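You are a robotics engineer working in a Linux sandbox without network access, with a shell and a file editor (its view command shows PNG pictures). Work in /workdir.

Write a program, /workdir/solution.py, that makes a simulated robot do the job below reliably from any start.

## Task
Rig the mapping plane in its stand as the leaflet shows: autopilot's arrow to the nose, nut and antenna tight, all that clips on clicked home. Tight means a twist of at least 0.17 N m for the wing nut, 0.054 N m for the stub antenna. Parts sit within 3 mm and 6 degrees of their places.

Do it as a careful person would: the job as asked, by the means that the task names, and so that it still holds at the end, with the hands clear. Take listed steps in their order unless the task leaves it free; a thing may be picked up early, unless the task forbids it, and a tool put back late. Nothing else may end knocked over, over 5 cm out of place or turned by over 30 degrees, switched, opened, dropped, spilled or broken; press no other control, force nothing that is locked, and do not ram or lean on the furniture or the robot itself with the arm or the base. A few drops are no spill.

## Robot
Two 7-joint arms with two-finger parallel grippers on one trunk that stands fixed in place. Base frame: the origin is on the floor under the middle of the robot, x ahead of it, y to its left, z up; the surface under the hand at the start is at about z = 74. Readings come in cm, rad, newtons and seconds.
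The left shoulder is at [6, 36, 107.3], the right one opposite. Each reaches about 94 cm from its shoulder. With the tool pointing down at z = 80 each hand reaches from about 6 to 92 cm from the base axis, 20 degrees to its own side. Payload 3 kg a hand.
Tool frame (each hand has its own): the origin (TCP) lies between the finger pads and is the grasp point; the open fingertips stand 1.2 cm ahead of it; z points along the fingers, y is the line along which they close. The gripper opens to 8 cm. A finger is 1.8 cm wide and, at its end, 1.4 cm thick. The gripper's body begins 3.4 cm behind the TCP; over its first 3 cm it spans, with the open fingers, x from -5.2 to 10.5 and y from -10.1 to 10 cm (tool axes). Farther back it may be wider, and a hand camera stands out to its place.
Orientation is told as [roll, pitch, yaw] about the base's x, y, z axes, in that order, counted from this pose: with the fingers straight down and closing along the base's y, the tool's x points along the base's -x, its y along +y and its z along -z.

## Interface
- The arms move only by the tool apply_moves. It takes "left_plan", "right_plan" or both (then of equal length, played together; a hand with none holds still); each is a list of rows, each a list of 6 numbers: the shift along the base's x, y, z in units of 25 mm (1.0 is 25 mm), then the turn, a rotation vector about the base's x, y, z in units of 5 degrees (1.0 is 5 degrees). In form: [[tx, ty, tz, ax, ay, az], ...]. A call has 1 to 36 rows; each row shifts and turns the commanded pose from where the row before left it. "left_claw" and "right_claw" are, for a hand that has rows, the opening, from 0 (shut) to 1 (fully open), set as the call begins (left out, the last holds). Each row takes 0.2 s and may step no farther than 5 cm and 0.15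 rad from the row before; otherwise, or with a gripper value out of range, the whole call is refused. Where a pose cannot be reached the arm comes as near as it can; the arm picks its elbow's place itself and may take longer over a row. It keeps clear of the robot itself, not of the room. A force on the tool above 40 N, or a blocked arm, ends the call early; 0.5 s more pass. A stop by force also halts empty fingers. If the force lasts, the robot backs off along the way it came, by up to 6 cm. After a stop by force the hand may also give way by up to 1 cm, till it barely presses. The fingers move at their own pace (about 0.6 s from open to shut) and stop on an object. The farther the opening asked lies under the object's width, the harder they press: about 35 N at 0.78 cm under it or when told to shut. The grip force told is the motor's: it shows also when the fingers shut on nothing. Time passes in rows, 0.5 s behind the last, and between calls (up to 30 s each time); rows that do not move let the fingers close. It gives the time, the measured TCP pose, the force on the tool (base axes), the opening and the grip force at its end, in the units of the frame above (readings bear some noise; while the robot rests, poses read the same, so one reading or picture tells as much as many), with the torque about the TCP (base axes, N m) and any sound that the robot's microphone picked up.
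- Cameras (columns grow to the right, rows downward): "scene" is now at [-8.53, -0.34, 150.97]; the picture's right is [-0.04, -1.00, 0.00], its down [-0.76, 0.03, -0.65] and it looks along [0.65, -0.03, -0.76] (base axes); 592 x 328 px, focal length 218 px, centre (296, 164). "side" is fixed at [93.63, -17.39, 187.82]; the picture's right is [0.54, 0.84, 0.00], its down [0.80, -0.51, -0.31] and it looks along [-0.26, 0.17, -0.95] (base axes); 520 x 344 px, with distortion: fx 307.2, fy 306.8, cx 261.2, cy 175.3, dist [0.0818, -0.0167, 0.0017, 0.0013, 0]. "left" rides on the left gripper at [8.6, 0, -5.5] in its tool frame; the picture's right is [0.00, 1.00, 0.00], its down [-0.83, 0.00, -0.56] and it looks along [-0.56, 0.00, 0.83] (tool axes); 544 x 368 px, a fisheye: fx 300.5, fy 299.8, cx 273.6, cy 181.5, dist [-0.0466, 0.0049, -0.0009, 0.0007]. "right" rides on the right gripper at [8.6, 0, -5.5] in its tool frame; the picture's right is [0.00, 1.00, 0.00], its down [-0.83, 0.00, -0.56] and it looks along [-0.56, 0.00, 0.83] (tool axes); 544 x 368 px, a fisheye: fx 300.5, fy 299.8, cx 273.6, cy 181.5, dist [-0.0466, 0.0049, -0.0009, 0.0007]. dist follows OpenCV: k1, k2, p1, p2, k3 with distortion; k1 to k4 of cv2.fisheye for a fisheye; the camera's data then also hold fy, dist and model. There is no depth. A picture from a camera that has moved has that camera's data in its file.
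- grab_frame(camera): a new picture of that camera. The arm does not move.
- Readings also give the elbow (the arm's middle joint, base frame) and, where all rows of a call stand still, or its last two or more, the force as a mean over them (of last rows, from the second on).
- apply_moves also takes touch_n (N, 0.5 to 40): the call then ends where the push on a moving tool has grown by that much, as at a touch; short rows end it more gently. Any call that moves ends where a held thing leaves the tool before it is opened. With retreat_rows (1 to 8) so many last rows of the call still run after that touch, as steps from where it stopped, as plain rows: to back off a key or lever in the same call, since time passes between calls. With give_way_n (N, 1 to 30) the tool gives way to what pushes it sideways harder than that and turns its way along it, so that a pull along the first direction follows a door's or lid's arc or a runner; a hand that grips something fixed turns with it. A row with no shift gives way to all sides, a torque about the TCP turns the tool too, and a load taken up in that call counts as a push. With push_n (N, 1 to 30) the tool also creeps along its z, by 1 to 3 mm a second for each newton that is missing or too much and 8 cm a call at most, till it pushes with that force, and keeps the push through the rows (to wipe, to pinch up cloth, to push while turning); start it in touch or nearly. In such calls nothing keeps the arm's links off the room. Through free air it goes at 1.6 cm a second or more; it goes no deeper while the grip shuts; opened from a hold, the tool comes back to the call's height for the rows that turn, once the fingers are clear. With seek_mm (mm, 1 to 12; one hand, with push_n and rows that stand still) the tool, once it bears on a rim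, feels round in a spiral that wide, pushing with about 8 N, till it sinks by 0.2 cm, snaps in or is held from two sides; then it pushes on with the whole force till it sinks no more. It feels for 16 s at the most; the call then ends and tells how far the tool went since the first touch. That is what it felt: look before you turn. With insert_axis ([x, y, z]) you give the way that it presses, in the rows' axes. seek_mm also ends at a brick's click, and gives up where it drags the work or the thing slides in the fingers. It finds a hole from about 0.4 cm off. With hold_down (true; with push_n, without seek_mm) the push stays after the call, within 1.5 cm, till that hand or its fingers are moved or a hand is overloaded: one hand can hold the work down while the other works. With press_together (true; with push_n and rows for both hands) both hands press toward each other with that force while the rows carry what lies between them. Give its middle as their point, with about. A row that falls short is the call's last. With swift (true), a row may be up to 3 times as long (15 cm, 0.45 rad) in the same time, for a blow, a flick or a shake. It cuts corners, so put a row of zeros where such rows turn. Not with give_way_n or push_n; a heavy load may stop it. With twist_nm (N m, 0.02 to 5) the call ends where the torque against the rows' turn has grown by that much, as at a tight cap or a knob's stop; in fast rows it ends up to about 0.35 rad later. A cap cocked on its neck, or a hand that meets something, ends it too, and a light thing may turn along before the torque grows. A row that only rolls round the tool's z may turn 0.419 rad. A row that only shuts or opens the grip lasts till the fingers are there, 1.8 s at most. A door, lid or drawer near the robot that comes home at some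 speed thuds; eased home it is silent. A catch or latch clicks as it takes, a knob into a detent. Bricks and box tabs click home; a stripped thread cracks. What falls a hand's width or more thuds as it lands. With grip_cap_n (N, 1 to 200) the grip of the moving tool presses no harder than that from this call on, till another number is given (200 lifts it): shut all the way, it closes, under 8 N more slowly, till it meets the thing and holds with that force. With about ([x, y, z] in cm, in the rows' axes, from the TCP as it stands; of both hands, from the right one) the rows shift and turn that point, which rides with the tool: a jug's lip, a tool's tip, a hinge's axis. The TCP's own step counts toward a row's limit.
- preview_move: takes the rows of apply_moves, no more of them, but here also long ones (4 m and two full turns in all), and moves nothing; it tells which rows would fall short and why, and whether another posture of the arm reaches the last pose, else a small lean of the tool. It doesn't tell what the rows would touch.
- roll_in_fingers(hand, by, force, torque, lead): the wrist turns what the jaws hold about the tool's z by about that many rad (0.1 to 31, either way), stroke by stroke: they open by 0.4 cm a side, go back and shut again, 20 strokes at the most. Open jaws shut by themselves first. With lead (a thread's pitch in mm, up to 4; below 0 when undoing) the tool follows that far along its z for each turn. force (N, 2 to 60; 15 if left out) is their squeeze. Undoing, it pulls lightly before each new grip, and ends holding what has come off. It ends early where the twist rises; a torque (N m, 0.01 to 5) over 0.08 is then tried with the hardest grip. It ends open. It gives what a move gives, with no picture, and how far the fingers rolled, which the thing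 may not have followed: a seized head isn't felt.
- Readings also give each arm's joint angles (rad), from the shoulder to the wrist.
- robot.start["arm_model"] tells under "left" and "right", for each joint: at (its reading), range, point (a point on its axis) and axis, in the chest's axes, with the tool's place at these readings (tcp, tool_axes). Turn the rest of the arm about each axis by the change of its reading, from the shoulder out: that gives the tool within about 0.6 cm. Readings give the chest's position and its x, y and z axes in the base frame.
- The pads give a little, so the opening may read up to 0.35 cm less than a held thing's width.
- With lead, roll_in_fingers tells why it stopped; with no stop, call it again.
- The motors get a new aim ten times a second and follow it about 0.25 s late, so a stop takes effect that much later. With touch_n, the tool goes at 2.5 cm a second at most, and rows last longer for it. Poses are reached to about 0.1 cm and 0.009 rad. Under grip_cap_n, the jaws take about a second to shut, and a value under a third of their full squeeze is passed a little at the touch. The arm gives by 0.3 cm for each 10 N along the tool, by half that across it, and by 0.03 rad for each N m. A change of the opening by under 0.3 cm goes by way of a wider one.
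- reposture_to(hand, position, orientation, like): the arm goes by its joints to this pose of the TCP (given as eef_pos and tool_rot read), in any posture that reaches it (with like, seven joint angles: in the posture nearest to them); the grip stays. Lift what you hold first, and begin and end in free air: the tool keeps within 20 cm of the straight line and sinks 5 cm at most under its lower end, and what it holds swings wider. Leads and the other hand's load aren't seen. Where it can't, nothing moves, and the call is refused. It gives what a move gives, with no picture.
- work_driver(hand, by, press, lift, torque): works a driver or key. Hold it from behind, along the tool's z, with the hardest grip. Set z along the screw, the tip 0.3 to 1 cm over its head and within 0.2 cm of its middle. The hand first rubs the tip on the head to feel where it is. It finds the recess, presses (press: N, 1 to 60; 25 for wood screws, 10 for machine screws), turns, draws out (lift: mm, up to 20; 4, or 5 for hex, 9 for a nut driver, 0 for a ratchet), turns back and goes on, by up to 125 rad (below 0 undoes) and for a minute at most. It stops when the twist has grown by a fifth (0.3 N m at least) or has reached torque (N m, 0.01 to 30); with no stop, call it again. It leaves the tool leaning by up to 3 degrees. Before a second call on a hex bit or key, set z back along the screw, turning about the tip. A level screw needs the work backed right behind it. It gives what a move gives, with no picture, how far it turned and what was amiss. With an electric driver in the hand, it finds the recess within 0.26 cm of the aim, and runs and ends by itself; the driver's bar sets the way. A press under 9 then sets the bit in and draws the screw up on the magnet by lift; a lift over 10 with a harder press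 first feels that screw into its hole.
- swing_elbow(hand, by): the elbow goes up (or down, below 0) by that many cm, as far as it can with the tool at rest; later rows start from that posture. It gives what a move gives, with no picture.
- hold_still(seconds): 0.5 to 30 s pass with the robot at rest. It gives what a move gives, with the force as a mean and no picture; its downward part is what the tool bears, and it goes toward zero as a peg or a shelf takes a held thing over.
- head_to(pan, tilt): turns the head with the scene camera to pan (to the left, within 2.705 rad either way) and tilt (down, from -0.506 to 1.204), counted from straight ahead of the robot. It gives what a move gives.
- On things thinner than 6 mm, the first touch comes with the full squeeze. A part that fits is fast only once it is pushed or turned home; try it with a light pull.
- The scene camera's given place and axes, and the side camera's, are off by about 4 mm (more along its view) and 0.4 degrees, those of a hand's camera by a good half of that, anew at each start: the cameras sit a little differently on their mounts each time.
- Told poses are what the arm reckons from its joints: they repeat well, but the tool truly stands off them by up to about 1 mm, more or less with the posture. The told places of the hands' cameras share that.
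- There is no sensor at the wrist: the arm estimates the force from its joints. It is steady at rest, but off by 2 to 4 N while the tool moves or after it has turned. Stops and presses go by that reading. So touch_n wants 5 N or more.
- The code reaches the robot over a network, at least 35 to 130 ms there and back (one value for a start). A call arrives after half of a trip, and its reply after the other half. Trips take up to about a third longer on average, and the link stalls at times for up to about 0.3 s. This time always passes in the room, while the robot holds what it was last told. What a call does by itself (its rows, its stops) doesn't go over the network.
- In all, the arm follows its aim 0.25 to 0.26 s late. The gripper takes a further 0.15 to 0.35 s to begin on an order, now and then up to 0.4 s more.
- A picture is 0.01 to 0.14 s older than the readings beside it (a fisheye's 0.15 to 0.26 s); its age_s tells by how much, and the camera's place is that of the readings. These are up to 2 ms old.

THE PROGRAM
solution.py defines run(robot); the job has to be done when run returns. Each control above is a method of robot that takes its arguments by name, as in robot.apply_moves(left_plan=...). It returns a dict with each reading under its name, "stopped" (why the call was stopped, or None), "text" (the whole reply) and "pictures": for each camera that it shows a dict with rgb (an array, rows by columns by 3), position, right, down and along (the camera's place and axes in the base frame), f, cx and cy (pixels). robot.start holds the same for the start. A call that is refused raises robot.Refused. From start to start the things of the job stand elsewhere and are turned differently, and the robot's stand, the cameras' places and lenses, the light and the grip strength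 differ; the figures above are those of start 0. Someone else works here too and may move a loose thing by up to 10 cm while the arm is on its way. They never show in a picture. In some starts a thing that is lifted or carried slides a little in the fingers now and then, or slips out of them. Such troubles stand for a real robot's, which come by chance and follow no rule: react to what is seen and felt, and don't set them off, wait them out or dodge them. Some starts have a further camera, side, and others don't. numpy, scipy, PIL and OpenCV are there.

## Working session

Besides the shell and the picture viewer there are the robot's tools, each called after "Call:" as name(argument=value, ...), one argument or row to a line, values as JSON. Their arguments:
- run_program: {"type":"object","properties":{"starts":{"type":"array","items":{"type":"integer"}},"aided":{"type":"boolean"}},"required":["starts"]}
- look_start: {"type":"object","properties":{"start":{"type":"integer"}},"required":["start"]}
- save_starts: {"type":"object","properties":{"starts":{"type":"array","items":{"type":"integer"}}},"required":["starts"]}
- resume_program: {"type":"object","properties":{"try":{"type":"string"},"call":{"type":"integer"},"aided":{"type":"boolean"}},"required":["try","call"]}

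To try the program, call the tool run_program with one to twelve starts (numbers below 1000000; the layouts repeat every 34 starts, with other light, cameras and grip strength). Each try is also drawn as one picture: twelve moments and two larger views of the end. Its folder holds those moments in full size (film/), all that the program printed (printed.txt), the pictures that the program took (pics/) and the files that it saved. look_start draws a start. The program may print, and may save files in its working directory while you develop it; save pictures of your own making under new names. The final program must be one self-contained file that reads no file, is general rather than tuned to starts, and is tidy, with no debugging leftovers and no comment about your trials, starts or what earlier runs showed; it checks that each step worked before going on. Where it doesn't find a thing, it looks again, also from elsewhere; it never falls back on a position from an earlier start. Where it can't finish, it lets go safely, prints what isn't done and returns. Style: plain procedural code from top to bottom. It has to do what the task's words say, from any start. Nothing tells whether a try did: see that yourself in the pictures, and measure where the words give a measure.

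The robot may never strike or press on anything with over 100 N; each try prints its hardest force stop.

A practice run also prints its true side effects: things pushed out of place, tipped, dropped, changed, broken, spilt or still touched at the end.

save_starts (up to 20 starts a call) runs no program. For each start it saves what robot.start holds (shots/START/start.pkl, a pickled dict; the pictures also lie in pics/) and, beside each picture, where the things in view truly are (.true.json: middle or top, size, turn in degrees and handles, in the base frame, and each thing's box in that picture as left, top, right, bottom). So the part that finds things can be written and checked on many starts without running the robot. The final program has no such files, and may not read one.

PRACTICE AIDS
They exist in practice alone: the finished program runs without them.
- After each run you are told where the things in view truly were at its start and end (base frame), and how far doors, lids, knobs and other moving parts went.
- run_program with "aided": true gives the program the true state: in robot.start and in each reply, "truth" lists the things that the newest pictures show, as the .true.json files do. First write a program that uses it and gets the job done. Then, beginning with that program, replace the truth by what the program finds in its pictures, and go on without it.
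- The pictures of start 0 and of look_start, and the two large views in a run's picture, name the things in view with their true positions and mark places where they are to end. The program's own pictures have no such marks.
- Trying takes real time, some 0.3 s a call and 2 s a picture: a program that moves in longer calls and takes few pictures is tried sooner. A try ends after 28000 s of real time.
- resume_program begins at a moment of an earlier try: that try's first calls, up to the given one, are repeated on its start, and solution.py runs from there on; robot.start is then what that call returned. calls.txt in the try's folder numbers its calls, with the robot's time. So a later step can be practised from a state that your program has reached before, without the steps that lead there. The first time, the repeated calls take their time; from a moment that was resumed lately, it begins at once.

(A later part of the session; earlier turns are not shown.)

```bash
cd /workdir && cat src/00_head.py src/70_job.py src/75_look.py
```

```text
"""Rig the mapping plane in its stand, in the order of the leaflet.

Every thing on the table has a model made of convex solids. The hand cameras
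find the things by colour and fit the models to the edges in the pictures. A
planner picks a hand and a grip that clear everything else, each part is
measured in the fingers and against its seat before it goes in, and each seat
is checked afterwards. Lengths are in cm, angles in rad, poses are 4 x 4
matrices.
"""
import contextlib
import functools
import itertools
import re
from types import SimpleNamespace as Record

import cv2
import numpy as np
from scipy.spatial import ConvexHull, KDTree
from scipy.spatial.transform import Rotation

cv2.setNumThreads(1)


# ---------------------------------------------------------------- getting about

def yaw_and_tilt(tool):
    yaw = np.arctan2(-tool[0, 1] - tool[1, 0], tool[1, 1] - tool[0, 0])
    return yaw, turn_between(turn(z=yaw) @ DOWN, tool)


def route(hand, goal):
    """Tool poses from above where the hand is to above the goal, clear of all things."""
    start, maps = job.aim[hand], height_maps(poses_of())
    (yaw, tilt), (end_yaw, end_tilt) = yaw_and_tilt(start), yaw_and_tilt(goal)
    change = solve_arm(hand, [goal])[0][0] - joints_now(hand)
    swing = SIDE[hand] * (change[6] - change[0])
    swing += wrapped(end_yaw - yaw - swing)
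    points = np.vstack([BODY_POINTS[::3], finger_points(0)[::5], finger_points(WIDEST)[::5]])
    if job.load:
        model = MODELS[job.load.part.kind]
        points = np.vstack([points, carry(job.load.held, model.skin[model.skin_picks])])
    for farthest, height in itertools.product((100, 72, 62, 50), (14, 18, 23, 29, 41)):
        corners = np.array([start[:3, 3], start[:3, 3], goal[:3, 3], goal[:3, 3]])
        corners[:, 2] = np.maximum(corners[:, 2], job.table + height)
        corners[1:3, 0] = np.minimum(corners[1:3, 0], farthest)
        marks = np.cumsum(np.r_[0, length(np.diff(corners, axis=0))] / 4.4
                          + [0, 1e-6, 1e-6, 1e-6])
        marks[2:] += max(np.hypot(swing, length(end_tilt - tilt)) / 0.14 - (marks[2] - marks[1]), 0)
        path = []
        for mark in np.linspace(0, marks[-1], 2 * int(marks[-1]) + 3):
            part = np.interp(mark, marks, [0, 0, 1, 1])
            path.append(shift(*(np.interp(mark, marks, axis) for axis in corners.T))
                        @ turn(*tilt + part * (end_tilt - tilt)) @ turn(z=yaw + part * swing) @ DOWN)
        joints, strain = solve_arm(hand, path)
        if (margins_kept(placed(path, points) - UP, maps[3:]).all() and arm_is_clear(hand, path, joints, maps).all()
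                and np.isfinite(strain[2:-2]).all()):
            break
    return path[::2]


def travel(hand, goal, opening=None):
    """Rise, cross over and come down to the goal."""
    path = route(hand, goal)
    glide(hand, [path[0], *path, path[-1], goal], opening=opening)
    joints = solve_arm(hand, [goal])[0][0]
    if np.abs(joints - joints_now(hand)).max() > 0.45 or length(tool_pose(hand)[:3, 3] - goal[:3, 3]) > 0.5:
        note("joints off", joints_now(hand) - joints)  # DEV
        reposture(hand, goal, joints)


def parking(hand):
    return shift(37, SIDE[hand] * 50, job.table + 38) @ turn(z=-SIDE[hand] * 70 * DEG) @ DOWN


def park(hand):
    if length(job.aim[hand][:3, 3] - parking(hand)[:3, 3]) > 1:
        travel(hand, parking(hand))


def work_with(hand):
    """Only one hand at a time is over the work."""
    park(HANDS[hand == "left"])
    job.hand = hand


# ---------------------------------------------------------------- looking

KIT = (("leaflet", 1), ("green wing", 1), ("red wing", 1), ("rest", 2), ("hatch", 1), ("tailplane", 1), ("pod", 2),
       ("clamp", 1), ("battery", 1), ("camera", 1), ("autopilot", 1), ("fin", 1), ("winglet", 2), ("antenna", 1),
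       ("gps", 1), ("nut", 1), ("servo", 2))

# How high over the table a fallen part may lie: on it, on the stand or another part, or on the plane.
LEVELS = (0, 0.8, 2.2, 4.4, 6.1, 8.4, 9.8)

# In the fingers these show only their edge, so a small slide cannot be told.
EDGE_ON = ("winglet", "fin")

# These are the same on both faces.
PLATES = ("clamp", "tailplane")


def new_thing(kind, pose):
    step = next((number for number, step in enumerate(STEPS) if step.kind == kind), None)
    return Record(kind=kind, pose=pose, step=step, seated=step is None, last_seen=None, upset=False, doubted=False,
                  moves=0, staged=False, keep_off=[], laid_bare=False)


def lose(thing):
    if thing.pose is not None:
        thing.last_seen, thing.pose, thing.upset = middle_of(thing), None, True


def sweep(stations):
    """Pictures from both hands, side by side high over the table."""
    views = []
    for x, y, pitch, opening in stations:
        move_both({hand: shift(x, y + SIDE[hand] * 26, job.table + 32) @ turn(y=pitch * DEG) @ DOWN for hand in HANDS},
                  opening)
        views += [take_view(hand) for hand in HANDS]
    return views


def survey():
    """Find out how the cameras sit on the hands, and where the table and all things on it are."""
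    views = sweep([(53, 0, 24, 8), (53, 21, 24, 6), (72, 18, 8, 4), (75, 0, 8, 8), (72, -18, 8, 7), (53, -21, 24, 3)])
    for hand in HANDS:
        own = [view for view in views if view.hand == hand]
        told = np.mean([inverse(view.tool) @ view.told for view in own], 0)
        told[:3, :3] = Rotation.from_matrix(told[:3, :3]).as_matrix()
        job.mount[hand] = fit_mount(own, told)
        for view in own:
            view.pose = view.tool @ job.mount[hand]
    for stations in ([], [(46, -16, 10, 8), (62, -16, 30, 8), (62, 16, 30, 8), (46, 16, 10, 8)]):
        views += sweep(stations)
        volume = paint_volume(views, MAP_CORNER, MAP_CORNER + np.multiply(MAP_SIZE, MAP_CELL), job.table)
        job.things = [new_thing(kind, pose) for pose in find(views, volume, "fuselage", 1, [])
                      for kind in ("fuselage", "stand")]
        if job.things:
            break
    else:
        raise Trouble("the plane is nowhere to be seen")
    job.top = cv2.resize(volume.top, MAP_SIZE[::-1], interpolation=cv2.INTER_NEAREST) > 0
    strike_out(volume, "stand", thing_called("stand").pose)
    for kind, count in KIT:
        poses = find(views, volume, kind, count, poses_of())
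        job.things += [new_thing(kind, pose) for pose in poses + [None] * (count - len(poses))]
    for number in {thing.step for thing in loose_parts()}:
        part_for(number)
    note("survey", {k: v[:3] for k, v in DEBUG.items() if len(v) > dict(KIT).get(k, 1) or not v})  # DEV


def look_around(place, radius, height, count):
    """Pictures of a place from so many sides."""
    views, maps = [], height_maps(poses_of())
    turns = [turn(z=yaw * DEG) @ turn(y=pitch * DEG) @ DOWN @ shift(*-job.mount["left"][:3, 3])
             for yaw in range(0, 360, 30) for pitch in (-20, 0, 15, 30)]
    for eye in place + ring(0, 0, height, radius, count):
        tools = np.vstack([shift(*eye) @ shift(-back, 0, up) @ turns for back in (0, 8, 16) for up in (0, 6)])
        cameras = tools @ job.mount["left"]
        rays = place - cameras[:, :3, 3]
        askance = np.arccos((rays * (cameras[:, :3, 2] - 0.15 * cameras[:, :3, 1])).sum(1) / length(rays) / 1.02)
        tight = margins_kept(placed(tools, np.vstack([KEY_POINTS, finger_points(WIDEST)[::20]])), maps[3:]) == 0
        costs = np.array([stance_costs(hand, tools, WIDEST, maps)[0] + 6 * askance ** 2 + 1.5 * (hand != job.hand)
                          + 0.2 * length(cameras[:, :3, 3] - eye) + 0.2 * length(tools[:, :3, 0] - job.aim[hand][:3, 0])
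                          + 5 * tight for hand in HANDS])
        hand, k = np.unravel_index(costs.argmin(), costs.shape)
        if costs.min() < np.inf:
            work_with(HANDS[hand])
            travel(job.hand, tools[k], WIDEST)
            views.append(take_view(job.hand))
    return views


def find_missing(views, place, levels):
    """Look in pictures of a place for all things that are lost, and then closely at the parts that turn up."""
    for level in levels:
        wanted = [thing for thing in job.things if thing.pose is None and (not level or thing.last_seen is not None)]
        if not wanted:
            break
        volume = paint_volume(views, place[:2] - 30, place[:2] + 30, job.table + level)
        for kind, pose in poses_of():
            strike_out(volume, kind, pose)
        for thing in wanted:
            thing.pose = next(iter(find(views, volume, thing.kind, 1, poses_of(), thing.upset)), None)
            note("looked for", thing.kind, level, DEBUG[thing.kind][:3], thing.pose is not None and thing.pose[:3, 3])  # DEV
        for thing in wanted:
            last_seen = thing.last_seen
            if thing.pose is not None and thing.kind in GRIPS:
                examine(thing, 0.35)
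            thing.last_seen, thing.staged = last_seen if thing.pose is None else None, False


def examine(part, least):
    """Make sure of a part, and of which way up it lies, from close by on four sides."""
    views = look_around(middle_of(part), 11.0, 13 + MODELS[part.kind].radius, 4)
    others = near_to(poses_of(part), part.kind, part.pose)
    score, part.pose = which_way_up(views, part.kind, part.pose, others, job.table)
    if part.kind in PLATES and lean(part.pose) > 90 * DEG:
        part.pose = nudged(part.pose, np.r_[0, 0, 0, np.pi * part.pose[:3, 0]], middle_of(part))
    note("examined", part.kind, score, middle_of(part), "up", part.pose[2, :3], DEBUG["way"])  # DEV
    if score < least:
        lose(part)


def search(thing):
    """Look for a thing around where it was last. A part may have fallen right into its seat."""
    place = np.r_[thing.last_seen[:2], job.table]
    views = look_around(place, 9.0, 27, 3)
    if thing.kind in GRIPS:
        step = STEPS[thing.step]
        score, pose = settle(views, thing.kind, seat_pose(step), poses_of())
        note("at its seat?", score, is_in_place(step, pose))  # DEV
        if score > 0.55 and is_in_place(step, pose):
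            thing.pose = seat_pose(step)
    find_missing(views, place, LEVELS)
    thing.last_seen = None


def uncover(part):
    """Look all over the table for a part, and then under the wings."""
    for place in itertools.product((45, 75), (45, 15, -15, -45), [job.table]):
        if part.pose is None:
            find_missing(look_around(np.array(place), 12.0, 27, 3), np.array(place), LEVELS[:1])
    if part.pose is None:
        wing = next((thing for thing in loose_parts() if thing.kind.endswith("wing") and not thing.moves), None)
        if not wing or not move_aside(wing):
            raise Hopeless(f"the {part.kind} is nowhere to be seen")


def fit_again(thing, views, reaches):
    """A thing's pose fitted anew, and its agreement with the last picture that should show it."""
    others = near_to(poses_of(thing), thing.kind, thing.pose)
    if thing.kind == "fuselage":
        spread = [0.15, 0.15, 0.06, 0.001, 0.001, 0.002]
    elif thing.kind.endswith("wing") or is_propped(thing.kind, thing.pose):
        spread = [0.3, 0.3, 0.3, 0.05, 0.05, 0.05]
    else:
        spread = [0.3, 0.3, 0.06, 0.004, 0.004, 0.05]
    pose = fit_pose(views, thing.kind, thing.pose, spread, others, reaches)
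    if not thing.seated:
        views = [max(views[::-1], key=lambda view: min(share_in_sight(view, thing.kind, pose, others), 0.6))]
    return pose, agreement(views, thing.kind, pose, others)


def refit(thing, views, reaches):
    """Fit a thing anew to close pictures; tells whether it may still be there."""
    pose, score = fit_again(thing, views, reaches)
    share = max(share_in_sight(view, thing.kind, pose, near_to(poses_of(thing), thing.kind, pose)) for view in views)
    note("refit", thing.kind, pose[:3, 3] - thing.pose[:3, 3], turn_between(thing.pose, pose) / DEG, score, "seen", share)  # DEV
    if score > 0.3:
        thing.pose = pose
    return score > (0.08 if thing.doubted else 0.18) or share < 0.3


def strayed(view):
    """The loose parts that this picture should show well, and does not."""
    return [part for part in loose_parts() if length(middle_of(part) - view.pose[:3, 3]) < 30
            and share_in_sight(view, part.kind, part.pose, poses_of(part)) > 0.9
            and fit_again(part, [view], (8, 4, 3))[1] < 0.12]


def refit_load(views):
    """See how the held part has slid or turned in the fingers; tells whether it can be made out."""
    kind, held = job.load.part.kind, job.load.held
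    own = [changed(view, tool=SAME, pose=job.mount[view.hand], load=[]) for view in views[-1:]]
    steps = [(0, 0, down, 0, tilt, 0) for down, tilt in ((0, 0), (0.5, 0), (1.2, 0), (0.2, 0.2), (0.2, -0.2))]
    spread = [0.2, 0.05, 0.4, 0.02, 0.15, 0.02]
    if ASKEW in job.load.hold.uses:
        steps += [np.r_[0, 0, 0, share * turn_onto(axis * np.sign(axis[1]), (0, 1, 0))]
                  for axis in held[:3, :3].T if abs(axis[1]) > 0.4 for share in (0.5, 1)]
        spread = [0.4, 0.2, 0.4, 0.15, 0.15, 0.15]
    fits = [fit_pose(own, kind, nudged(held, np.array(step), 0.35 * UP), spread, (), (14, 8, 4, 3)) for step in steps]
    scores = [agreement(own, kind, fit) + 0.05 * (fit is fits[0]) for fit in fits]
    wide = fits[np.argmax(scores)]
    pose = fit_pose(own, kind, wide, [0.03, 0.05, 0.2, 0.005, 0.04, 0.005], (), (4, 3), expected=held)
    m = MODELS[kind].middle  # DEV
    note("in hand", kind, "wide", carry(wide, m) - carry(held, m), turn_between(held, wide) / DEG, agreement(own, kind, wide), "tight",  # DEV
         carry(pose, m) - carry(held, m), turn_between(held, pose) / DEG, agreement(own, kind, pose))  # DEV
    if agreement(own, kind, wide) > agreement(own, kind, pose) + 0.08:
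        pose = wide
    corners = MODELS[kind].corners
    least = 0.35 if kind in EDGE_ON else 0.15
    if length(carry(pose, corners) - carry(held, corners)).mean() > least and max(scores) > 0.3:
        note("SLID")  # DEV
        job.load.held = pose
        views[-1].load = [(kind, views[-1].tool @ pose)]
    return max(scores) > 0.22
```

```bash
cd /workdir && cat src/80_handle.py src/90_run.py
```

```text
# ---------------------------------------------------------------- handling

def approach(part, tool, opening, over):
    """Come down over a part in two stages, fitting it anew at each; tool is in the part's frame."""
    travel(job.hand, raised(part.pose @ tool, 12), opening)
    views = [take_view(job.hand)]
    there = refit(part, views, (12, 6, 3))
    if there:
        glide(job.hand, [raised(part.pose @ tool, over + 4), raised(part.pose @ tool, over)], pace=2.1, rest=1)
        views.append(take_view(job.hand))
        there = refit(part, views, (8, 4, 3))
    gone = [part] * (not there) + [other for view in views for other in strayed(view) if not other.doubted]
    for other in gone:
        other.doubted = True
        lose(other)
    if gone:
        raise Trouble(f"the {gone[0].kind} is not where it was")


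def roomy_opening(tool, width, others, spares):
    """The first opening, so much wider than the part, at which the fingers have the most room."""
    def leeway(spare):
        fingers = carry(tool, finger_points(width + spare))
        return max(margins_kept(fingers, height_maps(others)[:3]) * (fingers[:, 2].min() > job.table + 0.05),
                   0.5 * (spare == spares[-1]))

    return width + max(spares, key=leeway)


def take_hold(part, plan):
    hand, hold = plan.hand, plan.hold
    note("pick", part.kind, hand, "cost", plan.cost, hold.point, "w", hold.width, "ASKEW" * (ASKEW in hold.uses), "tilt", slant(part.pose @ plan.tool) / DEG, "to", plan.goal[:3, 3], "lean", lean(part.pose) / DEG, lean(plan.goal) / DEG)  # DEV
    work_with(hand)
    top = carry(part.pose, MODELS[part.kind].corners)[:, 2].max()
    over = np.clip(top - carry(part.pose @ plan.tool, PAD_CORNERS)[:, 2].min() + 0.8, 2.5, 4.8)
    approach(part, plan.tool, roomy_opening(part.pose @ plan.tool, hold.width, poses_of(part), (1.4, 0.9, 0.5)), over)
    tool = part.pose @ plan.tool
    move(hand, [tool], pace=0.45, touch_n=10)
    if length(tool_pose(hand)[:3, 3] - tool[:3, 3]) > 0.35:
        lose(part)
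        raise Trouble(f"the fingers did not get around the {part.kind}")
    move(hand, [], rest=2, opening=0)
    tool, width = tool_pose(hand), job.now[hand + "_gripper_width"]
    held = inverse(tool) @ part.pose
    held = shift(y=-carry(held, hold.point)[1]) @ held
    lose(part)
    if not max((hold.width - 0.7) * (ASKEW not in hold.uses), 0.15) < width < hold.width + 0.35:
        raise Trouble(f"the fingers did not close on the {part.kind}")
    job.load = Record(part=part, hold=hold, held=held, width=width, origin=tool @ held)
    job.heard = ""


def pick_up(part, plan):
    take_hold(part, plan)
    if part.kind.endswith("wing"):
        for hidden in job.things:
            if hidden.pose is None and hidden.kind in GRIPS:
                hidden.last_seen = part.last_seen
    glide(job.hand, [raised(job.aim[job.hand], 0.6), raised(job.aim[job.hand], 3)], pace=1.3)
    job.load.width = job.now[job.hand + "_gripper_width"]
    check_load()


def check_load():
    if job.now[job.hand + "_gripper_width"] < 0.15:
        raise Trouble(f"the {job.load.part.kind} slipped out")


def release(spares=(0.8,)):
    """Open the fingers and draw them up off the part."""
    hand = job.hand
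    opening = roomy_opening(job.aim[hand], job.load.width, poses_of(), spares)
    job.load.part.pose, job.load = tool_pose(hand) @ job.load.held, None
    move(hand, [], rest=2, opening=opening, grip_cap_n=200)
    glide(hand, [raised(job.aim[hand], 1), raised(job.aim[hand], 7)], pace=2.1, rest=1)


def set_down(goal):
    """Stand the held part on the table. If the hand cannot level it, it rocks onto its foot in a light grip."""
    hand, part = job.hand, job.load.part
    unsure = ASKEW in job.load.hold.uses or not is_upright(job.load.origin)
    tool = goal @ inverse(job.load.held)
    travel(hand, raised(tool, 10))
    unsure |= not refit_load([take_view(hand)])
    pose, corners = tool @ job.load.held, MODELS[part.kind].corners
    for share in (1, 0.5, 0):
        goal = nudged(pose, np.r_[0, 0, 0, share * turn_between(pose, at_rest(part.kind, pose))], tool[:3, 3])
        goal = raised(goal, job.table - carry(goal, corners)[:, 2].min())
        if stance_costs(hand, [raised(goal, 0.15) @ inverse(job.load.held)], job.load.width,
                        height_maps(poses_of()))[0][0] < np.inf:
            break
    tool, flat = goal @ inverse(job.load.held), raised(at_rest(part.kind, goal), job.table)
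    note("set down", "share", share, "leaning", length(turn_between(goal, flat)) / DEG, "unsure", unsure)  # DEV
    glide(hand, [raised(tool, 4)], pace=2.1)
    move(hand, [raised(tool, 0.6)], pace=0.4, touch_n=8)
    move(hand, [raised(tool, -0.8)], pace=0.15, touch_n=6)
    check_load()
    if length(turn_between(goal, flat)) > 4 * DEG:
        move(hand, [], rest=2, opening=0, grip_cap_n=3)
        move(hand, rocking_path(part.kind, job.aim[hand] @ job.load.held, job.aim[hand]), rest=1)
    release((1.6, 0.8))
    part.pose = flat
    if not refit(part, [take_view(hand)], (12, 6, 3)):
        lose(part)
    elif unsure:
        examine(part, 0.6)


def put_back():
    """Set the held part down on bare table, or else where it came from."""
    load = job.load
    option = Record(hand=job.hand, hold=load.hold, tools=(load.origin @ inverse(load.held))[None], costs=np.zeros(1),
                    joints=joints_now(job.hand)[None])
    places = free_places(load.part, raised(at_rest(load.part.kind, load.origin), 0.2), 4)
    plan = best_onward(load.part, carry_plans(load.origin, [option], places, poses_of()))
    set_down(plan.goal if plan else load.origin)


def let_go():
    """Get the working hand empty and up in the air, without letting anything fall."""
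    hand = job.hand
    for _ in range(3):
        if job.load and job.now[hand + "_gripper_width"] >= 0.15:
            with contextlib.suppress(Trouble):
                put_back()
    if job.load:
        job.load.part.last_seen, job.load = tool_pose(hand)[:3, 3], None
    move(hand, [], rest=2, opening=max(job.now[hand + "_gripper_width"] + 0.6, job.opening[hand]), grip_cap_n=200)
    move(hand, [raised(job.aim[hand], max(job.table + 16 - job.aim[hand][2, 3], 2))], pace=2.0)


def draw_along(part, plan):
    """Set the fingertip on the part and draw it over the table."""
    hand, pose, tool = plan.hand, part.pose, part.pose @ plan.tool
    if move(hand, [raised(shift(*plan.entry) @ tool, 0.6), raised(tool, 0.6)], pace=0.5, touch_n=11):
        raise Trouble(f"the finger does not get to the {part.kind}")
    move(hand, [raised(tool, -1.2)], pace=0.12, touch_n=6)
    top = job.aim[hand][2, 3]
    for share in np.linspace(0, 1, int(length(plan.way) / 2) + 2)[1:]:
        goal = raised(shift(*share * plan.way) @ tool, (job.aim[hand] - tool)[2, 3])
        stopped = move(hand, [goal], pace=0.35, push_n=7, insert_axis=[0, 0, -1])
        part.pose = shift(*(job.aim[hand] - tool)[:2, 3]) @ pose
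        if stopped or job.aim[hand][2, 3] < top - 0.9:
            raise Trouble(stopped or f"the finger slipped off the {part.kind}")


def slide(part, plan):
    note("slide", part.kind, plan.hand, plan.way, "entry", plan.entry, plan.opening, "tilt", slant(part.pose @ plan.tool) / DEG)  # DEV
    hand = plan.hand
    work_with(hand)
    approach(part, inverse(part.pose) @ shift(*plan.entry) @ part.pose @ plan.tool, plan.opening, 3.0)
    end = raised(shift(*plan.way) @ part.pose @ plan.tool, 0.5)
    try:
        draw_along(part, plan)
    except Trouble:
        lose(part)
        move(hand, [raised(job.aim[hand], (end - job.aim[hand])[2, 3]), end], pace=0.5, touch_n=12)
        raise
    glide(hand, [raised(job.aim[hand], 12)], pace=2.5)
    move(hand, [], rest=2, opening=WIDEST)
    score, part.pose = settle([take_view(hand)], part.kind, part.pose, poses_of(part))
    note("slid", score)  # DEV
    if score < 0.5:
        lose(part)


# ---------------------------------------------------------------- seating

def lookout(step, tool):
    """A pose high over the seat from which the camera sees much of the base, past the held part."""
    base, hand = thing_called(step.base), job.hand
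    points = carry(base.pose, MODELS[base.kind].edge_points[::3])
    points = points[length(points - seat_pose(step)[:3, 3]) < 9]
    offsets = np.vstack([box((0, -5), (0, 5, -5, 10, -10), [0]) @ tool[:3, :3].T, (-3, 0, 0)])
    tools = [shift(x, y, step.depth + 7) @ tool for x, y, _ in offsets]
    maps, model = height_maps(poses_of()), MODELS[step.kind]
    costs = stance_costs(hand, tools, job.load.width, maps)[0] + 0.06 * length(offsets)
    costs += 9 * (margins_kept(placed(tools, carry(job.load.held, model.skin[model.skin_picks])), maps[3:]) == 0)
    for k, pose in enumerate(tools):
        view = changed(job.last_view, tool=pose, pose=pose @ job.mount[hand], fingers=finger_poses(job.load.width),
                       load=[(step.kind, pose @ job.load.held)])
        costs[k] -= np.log(in_sight(view, points, near_to(poses_of(), step.kind, seat_pose(step))).sum() + 5)
    return tools[costs.argmin()]


def lower_in(step, goal):
    """Lower the held part toward the goal till it bears."""
    hand = job.hand
    tool, foot = goal @ inverse(job.load.held), job.load.held[:3, 3]
    above = raised(tool, step.depth + 0.55)
    glide(hand, [raised(above, 0.7), above], pace=0.6, rest=1)
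    miss = np.r_[carry(above, foot) - carry(tool_pose(hand), foot), turn_between(tool_pose(hand), above)]
    note("miss", miss[:3], miss[3:] / DEG)  # DEV
    tool = nudged(tool, 0.7 * miss, carry(tool, foot))
    move(hand, [raised(tool, step.depth + 0.25)], pace=0.2)
    note("above", carry(tool_pose(hand), foot) - goal[:3, 3])  # DEV
    move(hand, [raised(tool, (seat_pose(step) - goal)[2, 3] - 0.6)], pace=0.14, touch_n=6)
    check_load()
    note("touch", carry(tool_pose(hand), foot) - seat_pose(step)[:3, 3])  # DEV


def has_entered(step, slack):
    """Whether the held part has clicked, or sunk onto its thread or to its seat, less this slack."""
    height = (tool_pose(job.hand) @ job.load.held - seat_pose(step))[2, 3]
    return "snap" in job.heard or height < (0.7 if step.kind in TWIST else 0.25 + slack)


def bring_in(step, goal):
    """Bring the held part over its seat, measure both, and lower it in."""
    hand, base = job.hand, thing_called(step.base)
    place = inverse(base.pose) @ goal
    travel(hand, lookout(step, goal @ inverse(job.load.held)))
    views = []

    def measure(reaches):
        views.append(take_view(hand))
        seen = refit_load(views)
        refit(base, views, reaches)
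        held = job.load.held
        tool = base.pose @ place @ inverse(held)
        room = stance_costs(hand, [shift(-0.3, 0, 0.3) @ tool, tool], job.load.width,
                            height_maps(poses_of())[[0, 0, 1, 2]])[0].min() < np.inf
        if not seen or not room or step.kind in TWIST and max(length(held[:2, 3]), 4 * length(held[:2, 2])) > 0.25:
            raise Trouble(f"the {step.kind} has slid in the fingers")
        return tool

    tool = measure((10, 5, 3))
    for offset in (0, 0, 0.15, -0.15):
        over = max(job.aim[hand][2, 3] - tool[2, 3] - 2, step.depth + 2.2)
        glide(hand, [raised(tool, over), raised(tool, step.depth + 2.2)], pace=2.1, rest=1)
        tool = measure((6, 4, 3))
        job.heard = ""
        lower_in(step, shift(offset) @ base.pose @ place)
        if not has_entered(step, 2.5 * lean(goal)):
            move(hand, [], rest=4, push_n=10, seek_mm=3, insert_axis=[0, 0, -1])
            check_load()
            note("seek", (tool_pose(hand) @ job.load.held - seat_pose(step))[:3, 3])  # DEV
        if has_entered(step, np.clip(9 * (lean(goal) - 0.03), 2.5 * lean(goal), 1.0)):
            return
        glide(hand, [raised(job.aim[hand], step.depth + 1)], pace=0.6)
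        views.clear()
    raise Trouble(f"the {step.kind} does not go in")


def press_home(step):
    """Press the held part into its seat. A clip must be heard to click, or else hold against a light pull."""
    hand, start = job.hand, job.aim[job.hand]
    for depth in (0.65, 0.95):
        move(hand, [raised(start, -depth)], pace=0.15, rest=1)
        move(hand, [start])
        if step.kind not in CLIPS or "snap" in job.heard:
            return
    if not move(hand, [raised(start, 0.9)], pace=0.1, touch_n=9):
        raise Trouble(f"the {step.kind} did not click home")
    move(hand, [raised(start, -0.65), start], pace=0.15)


def screw_down(step):
    """Run the held part down its thread, then turn on in a firm grip till the pads slip on it.

    It is tight when, after that, the twist asked for is there before it turns.
    """
    hand, start = job.hand, job.aim[job.hand]
    start = raised(start, seat_pose(step)[2, 3] + job.load.hold.floor + 1.45 - start[2, 3])
    snug = False
    for _ in range(9):
        reply = call("roll_in_fingers", hand=hand, by=31, force=22, torque=1.25 * TWIST[step.kind], lead=0.8)
        job.aim[hand] = tool_pose(hand)
        firm = "twist" in (reply["stopped"] or "")
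        if firm and snug and abs(float(re.search(r"rolled: (\S+)", reply["text"])[1])) < 0.5:
            return
        snug = firm
        wrist = SIDE[hand] * (joints_now(hand)[6] - job.arms[hand].ranges[6].mean())
        square = start @ turn(z=turn_between(start, job.aim[hand]) @ start[:3, 2] + snug * np.clip(wrist - 0.6, -2, 0))
        glide(hand, [square], pace=0.2, rest=1)
        if snug:
            move(hand, [], rest=7, opening=0, grip_cap_n=30)
            check_load()
            move(hand, [square @ turn(z=angle * DEG) for angle in range(5, 71, 5)])
            move(hand, [], rest=2, opening=job.load.width + 1.0, grip_cap_n=200)
    raise Trouble(f"the {step.kind} does not get tight")


def is_in_place(step, pose, slack=0.45):
    """Whether the part lies at its seat, as nearly as the pictures can tell."""
    model, home = MODELS[step.kind], seat_pose(step)
    angle = min(length(turn_between(home @ alike, pose)) for alike in step.turns) if len(step.turns) < 3 else lean(pose)
    return length(carry(pose, model.middle) - carry(home, model.middle)) < slack and angle < 8 * DEG


def sits_right(step, part):
    """Look at a part that was put in; when in doubt, look again from other sides."""
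    base, hand = thing_called(step.base), job.hand
    alike = min(step.turns, key=lambda alike: length(turn_between(seat_pose(step) @ alike, part.pose)))
    views = [take_view(hand)]
    for spread in ([0.1, 0.1, 0.3, 0.05, 0.05, 0.05], [0.3, 0.3, 0.6, 0.12, 0.12, 0.1]):
        refit(base, views, (6, 4, 3))
        part.pose = seat_pose(step) @ alike
        others = near_to(poses_of(part), part.kind, part.pose)
        fits = [fit_pose(views, part.kind, raised(part.pose, up), spread, others, (10, 6, 3)) for up in (0, 0.8)]
        scores = [agreement(views, part.kind, fit, others) - handicap for fit, handicap in zip(fits, (0, 0.08))]
        seen = fits[np.argmax(scores)]
        note("sits", (inverse(part.pose) @ seen)[:3, 3], turn_between(part.pose, seen) / DEG, scores, job.heard)  # DEV
        if max(scores) > 0.35 and is_in_place(step, seen):
            return True
        if len(views) == 1:
            views += look_around(middle_of(part), 13.0, 17, 3)
    part.pose = seen
    if max(scores) < 0.35:
        lose(part)
    return False


def press_flat(step, part):
    """If a plate has stuck on its pins, press it down with a fingertip on either side of them."""
    if part.pose is None or length((part.pose - seat_pose(step))[:2, 3]) > 0.5:
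        return False
    options = pick_options(part.kind, seat_pose(step), poses_of(part), PRESSING, 1)
    if not options:
        return False
    hand, tool = options[0].hand, options[0].tools[0]
    note("press flat", hand, slant(tool) / DEG)  # DEV
    work_with(hand)
    travel(hand, raised(tool, 7), 1.5)
    glide(hand, [raised(tool, step.depth + 0.5)], pace=1.5)
    move(hand, [raised(tool, -0.4)], pace=0.14, touch_n=14)
    glide(hand, [raised(tool, 7)], pace=2.1, rest=1)
    return True


def put_in(step, part, plan):
    """Take the part to its seat, make it fast and make sure of it."""
    if is_in_place(step, part.pose):
        take_hold(part, plan)
    else:
        pick_up(part, plan)
        bring_in(step, plan.goal)
    if step.kind in TWIST:
        try:
            screw_down(step)
        finally:
            release()
    else:
        if lean(plan.goal) < 5 * DEG:
            press_home(step)
        release()
    if not (sits_right(step, part) or press_flat(step, part) and sits_right(step, part)):
        raise Trouble(f"the {part.kind} does not sit right")
    part.seated = True


# ---------------------------------------------------------------- the job

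def move_aside(part):
    """Take one step toward having the part upright and easy to get at; tells whether there was one."""
    part.moves += 1
    part, plan = clearing_plan(part) or (part, None)
    if hasattr(plan, "way"):
        slide(part, plan)
    elif plan:
        pick_up(part, plan)
        set_down(plan.goal)
        part.staged = True
    return plan is not None


def lay_bare(part):
    """Take off again what shuts a fallen part in, if that is not fast yet; tells whether it came off."""
    wing = min((kind for kind, _ in WINGS), key=lambda kind: length(middle_of(thing_called(kind)) - middle_of(part)))
    covers = [thing_called(kind) for kind in {"clamp": [wing], "nut": ["clamp", wing], "fin": ["tailplane"]}[part.kind]]
    if part.laid_bare or not would_be_shut_in(part, covers[-1].step):
        return False
    for cover_part in covers:
        plan = aside_plan(cover_part, poses_of(cover_part))
        if not plan:
            raise Trouble(f"the {part.kind} is shut in by the {cover_part.kind}")
        note("TAKE OFF", cover_part.kind)  # DEV
        cover_part.seated, cover_part.staged = False, True
        pick_up(cover_part, plan)
        set_down(plan.goal)
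    part.laid_bare, part.staged, part.moves = True, False, 0
    return True


def part_for(number):
    """The part for this step; of two alike, the one farther left goes to the left wing."""
    alike = [thing for thing in job.things if thing.kind == STEPS[number].kind and not thing.seated]
    alike.sort(key=lambda thing: np.inf if thing.pose is None else -thing.pose[1, 3])
    for later, thing in enumerate(alike):
        thing.step = number + later
    return alike[0]


def advance(number):
    """Do the next thing that this step needs."""
    for thing in job.things:
        if thing.pose is None and thing.last_seen is not None:
            search(thing)
    part = part_for(number)
    if part.pose is None:
        uncover(part)
        return
    for other in loose_parts():
        in_danger = other is not part and not other.staged and other.moves < 6 and would_be_shut_in(other, number)
        if in_danger and move_aside(other):
            return
    plans = seat_plans(part, part.pose, poses_of(part))
    if not plans and len(job.bad_spots) > 2 and part.kind in ("clamp", "nut", "fin") and lay_bare(part):
        return
    if (not plans or plans[0].cost > 4.5 and not part.staged) and move_aside(part):
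        return
    if not plans:
        lose(part)
        raise Trouble(f"there is no way to get at the {part.kind}")
    put_in(STEPS[number], part, plans[0])


def steps_left():
    return sorted(set(range(len(STEPS))) - {thing.step for thing in job.things if thing.seated})


def rig(number):
    """Carry out one step of the leaflet, trying again where something goes wrong."""
    troubles, job.bad_spots = [], []
    for _ in range(40):
        try:
            advance(steps_left()[0])
        except Trouble as trouble:
            note("TROUBLE", trouble)  # DEV
            troubles.append(str(trouble))
            job.bad_spots.append(tool_pose(job.hand))
            let_go()
        if number not in steps_left():
            return
        if len(troubles) > 11:
            break
    raise Hopeless(troubles[-1] if troubles else f"the {STEPS[number].kind} cannot be brought to its seat")


def begin(robot):
    job.robot, job.now = robot, dict(robot.start)
    chest = shift(*job.now["chest position"])
    chest[:3, :3] = np.transpose(job.now["chest axes"])
    for hand in HANDS:
        arm = {name: np.array(values, float) for name, values in job.now["arm_model"][hand].items()}
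        tool = shift(*arm["tcp"])
        tool[:3, :3] = Rotation.from_matrix(arm["tool_axes"].T).as_matrix()
        job.arms[hand] = Record(chest=chest, tool=tool, at=arm["at"], ranges=arm["range"], points=arm["point"],
                                axes=arm["axis"] / length(arm["axis"])[:, None])
        job.aim[hand], job.opening[hand] = tool_pose(hand), WIDEST
    survey()


def run(robot):
    try:
        begin(robot)
        for number in range(len(STEPS)):
            rig(number)
        print("The plane is rigged.")
    except (Trouble, Hopeless) as reason:
        print(f"Stopped: {reason}. Not done:", ", ".join(STEPS[number].kind for number in steps_left()))
    with contextlib.suppress(Trouble):
        park(job.hand)
```

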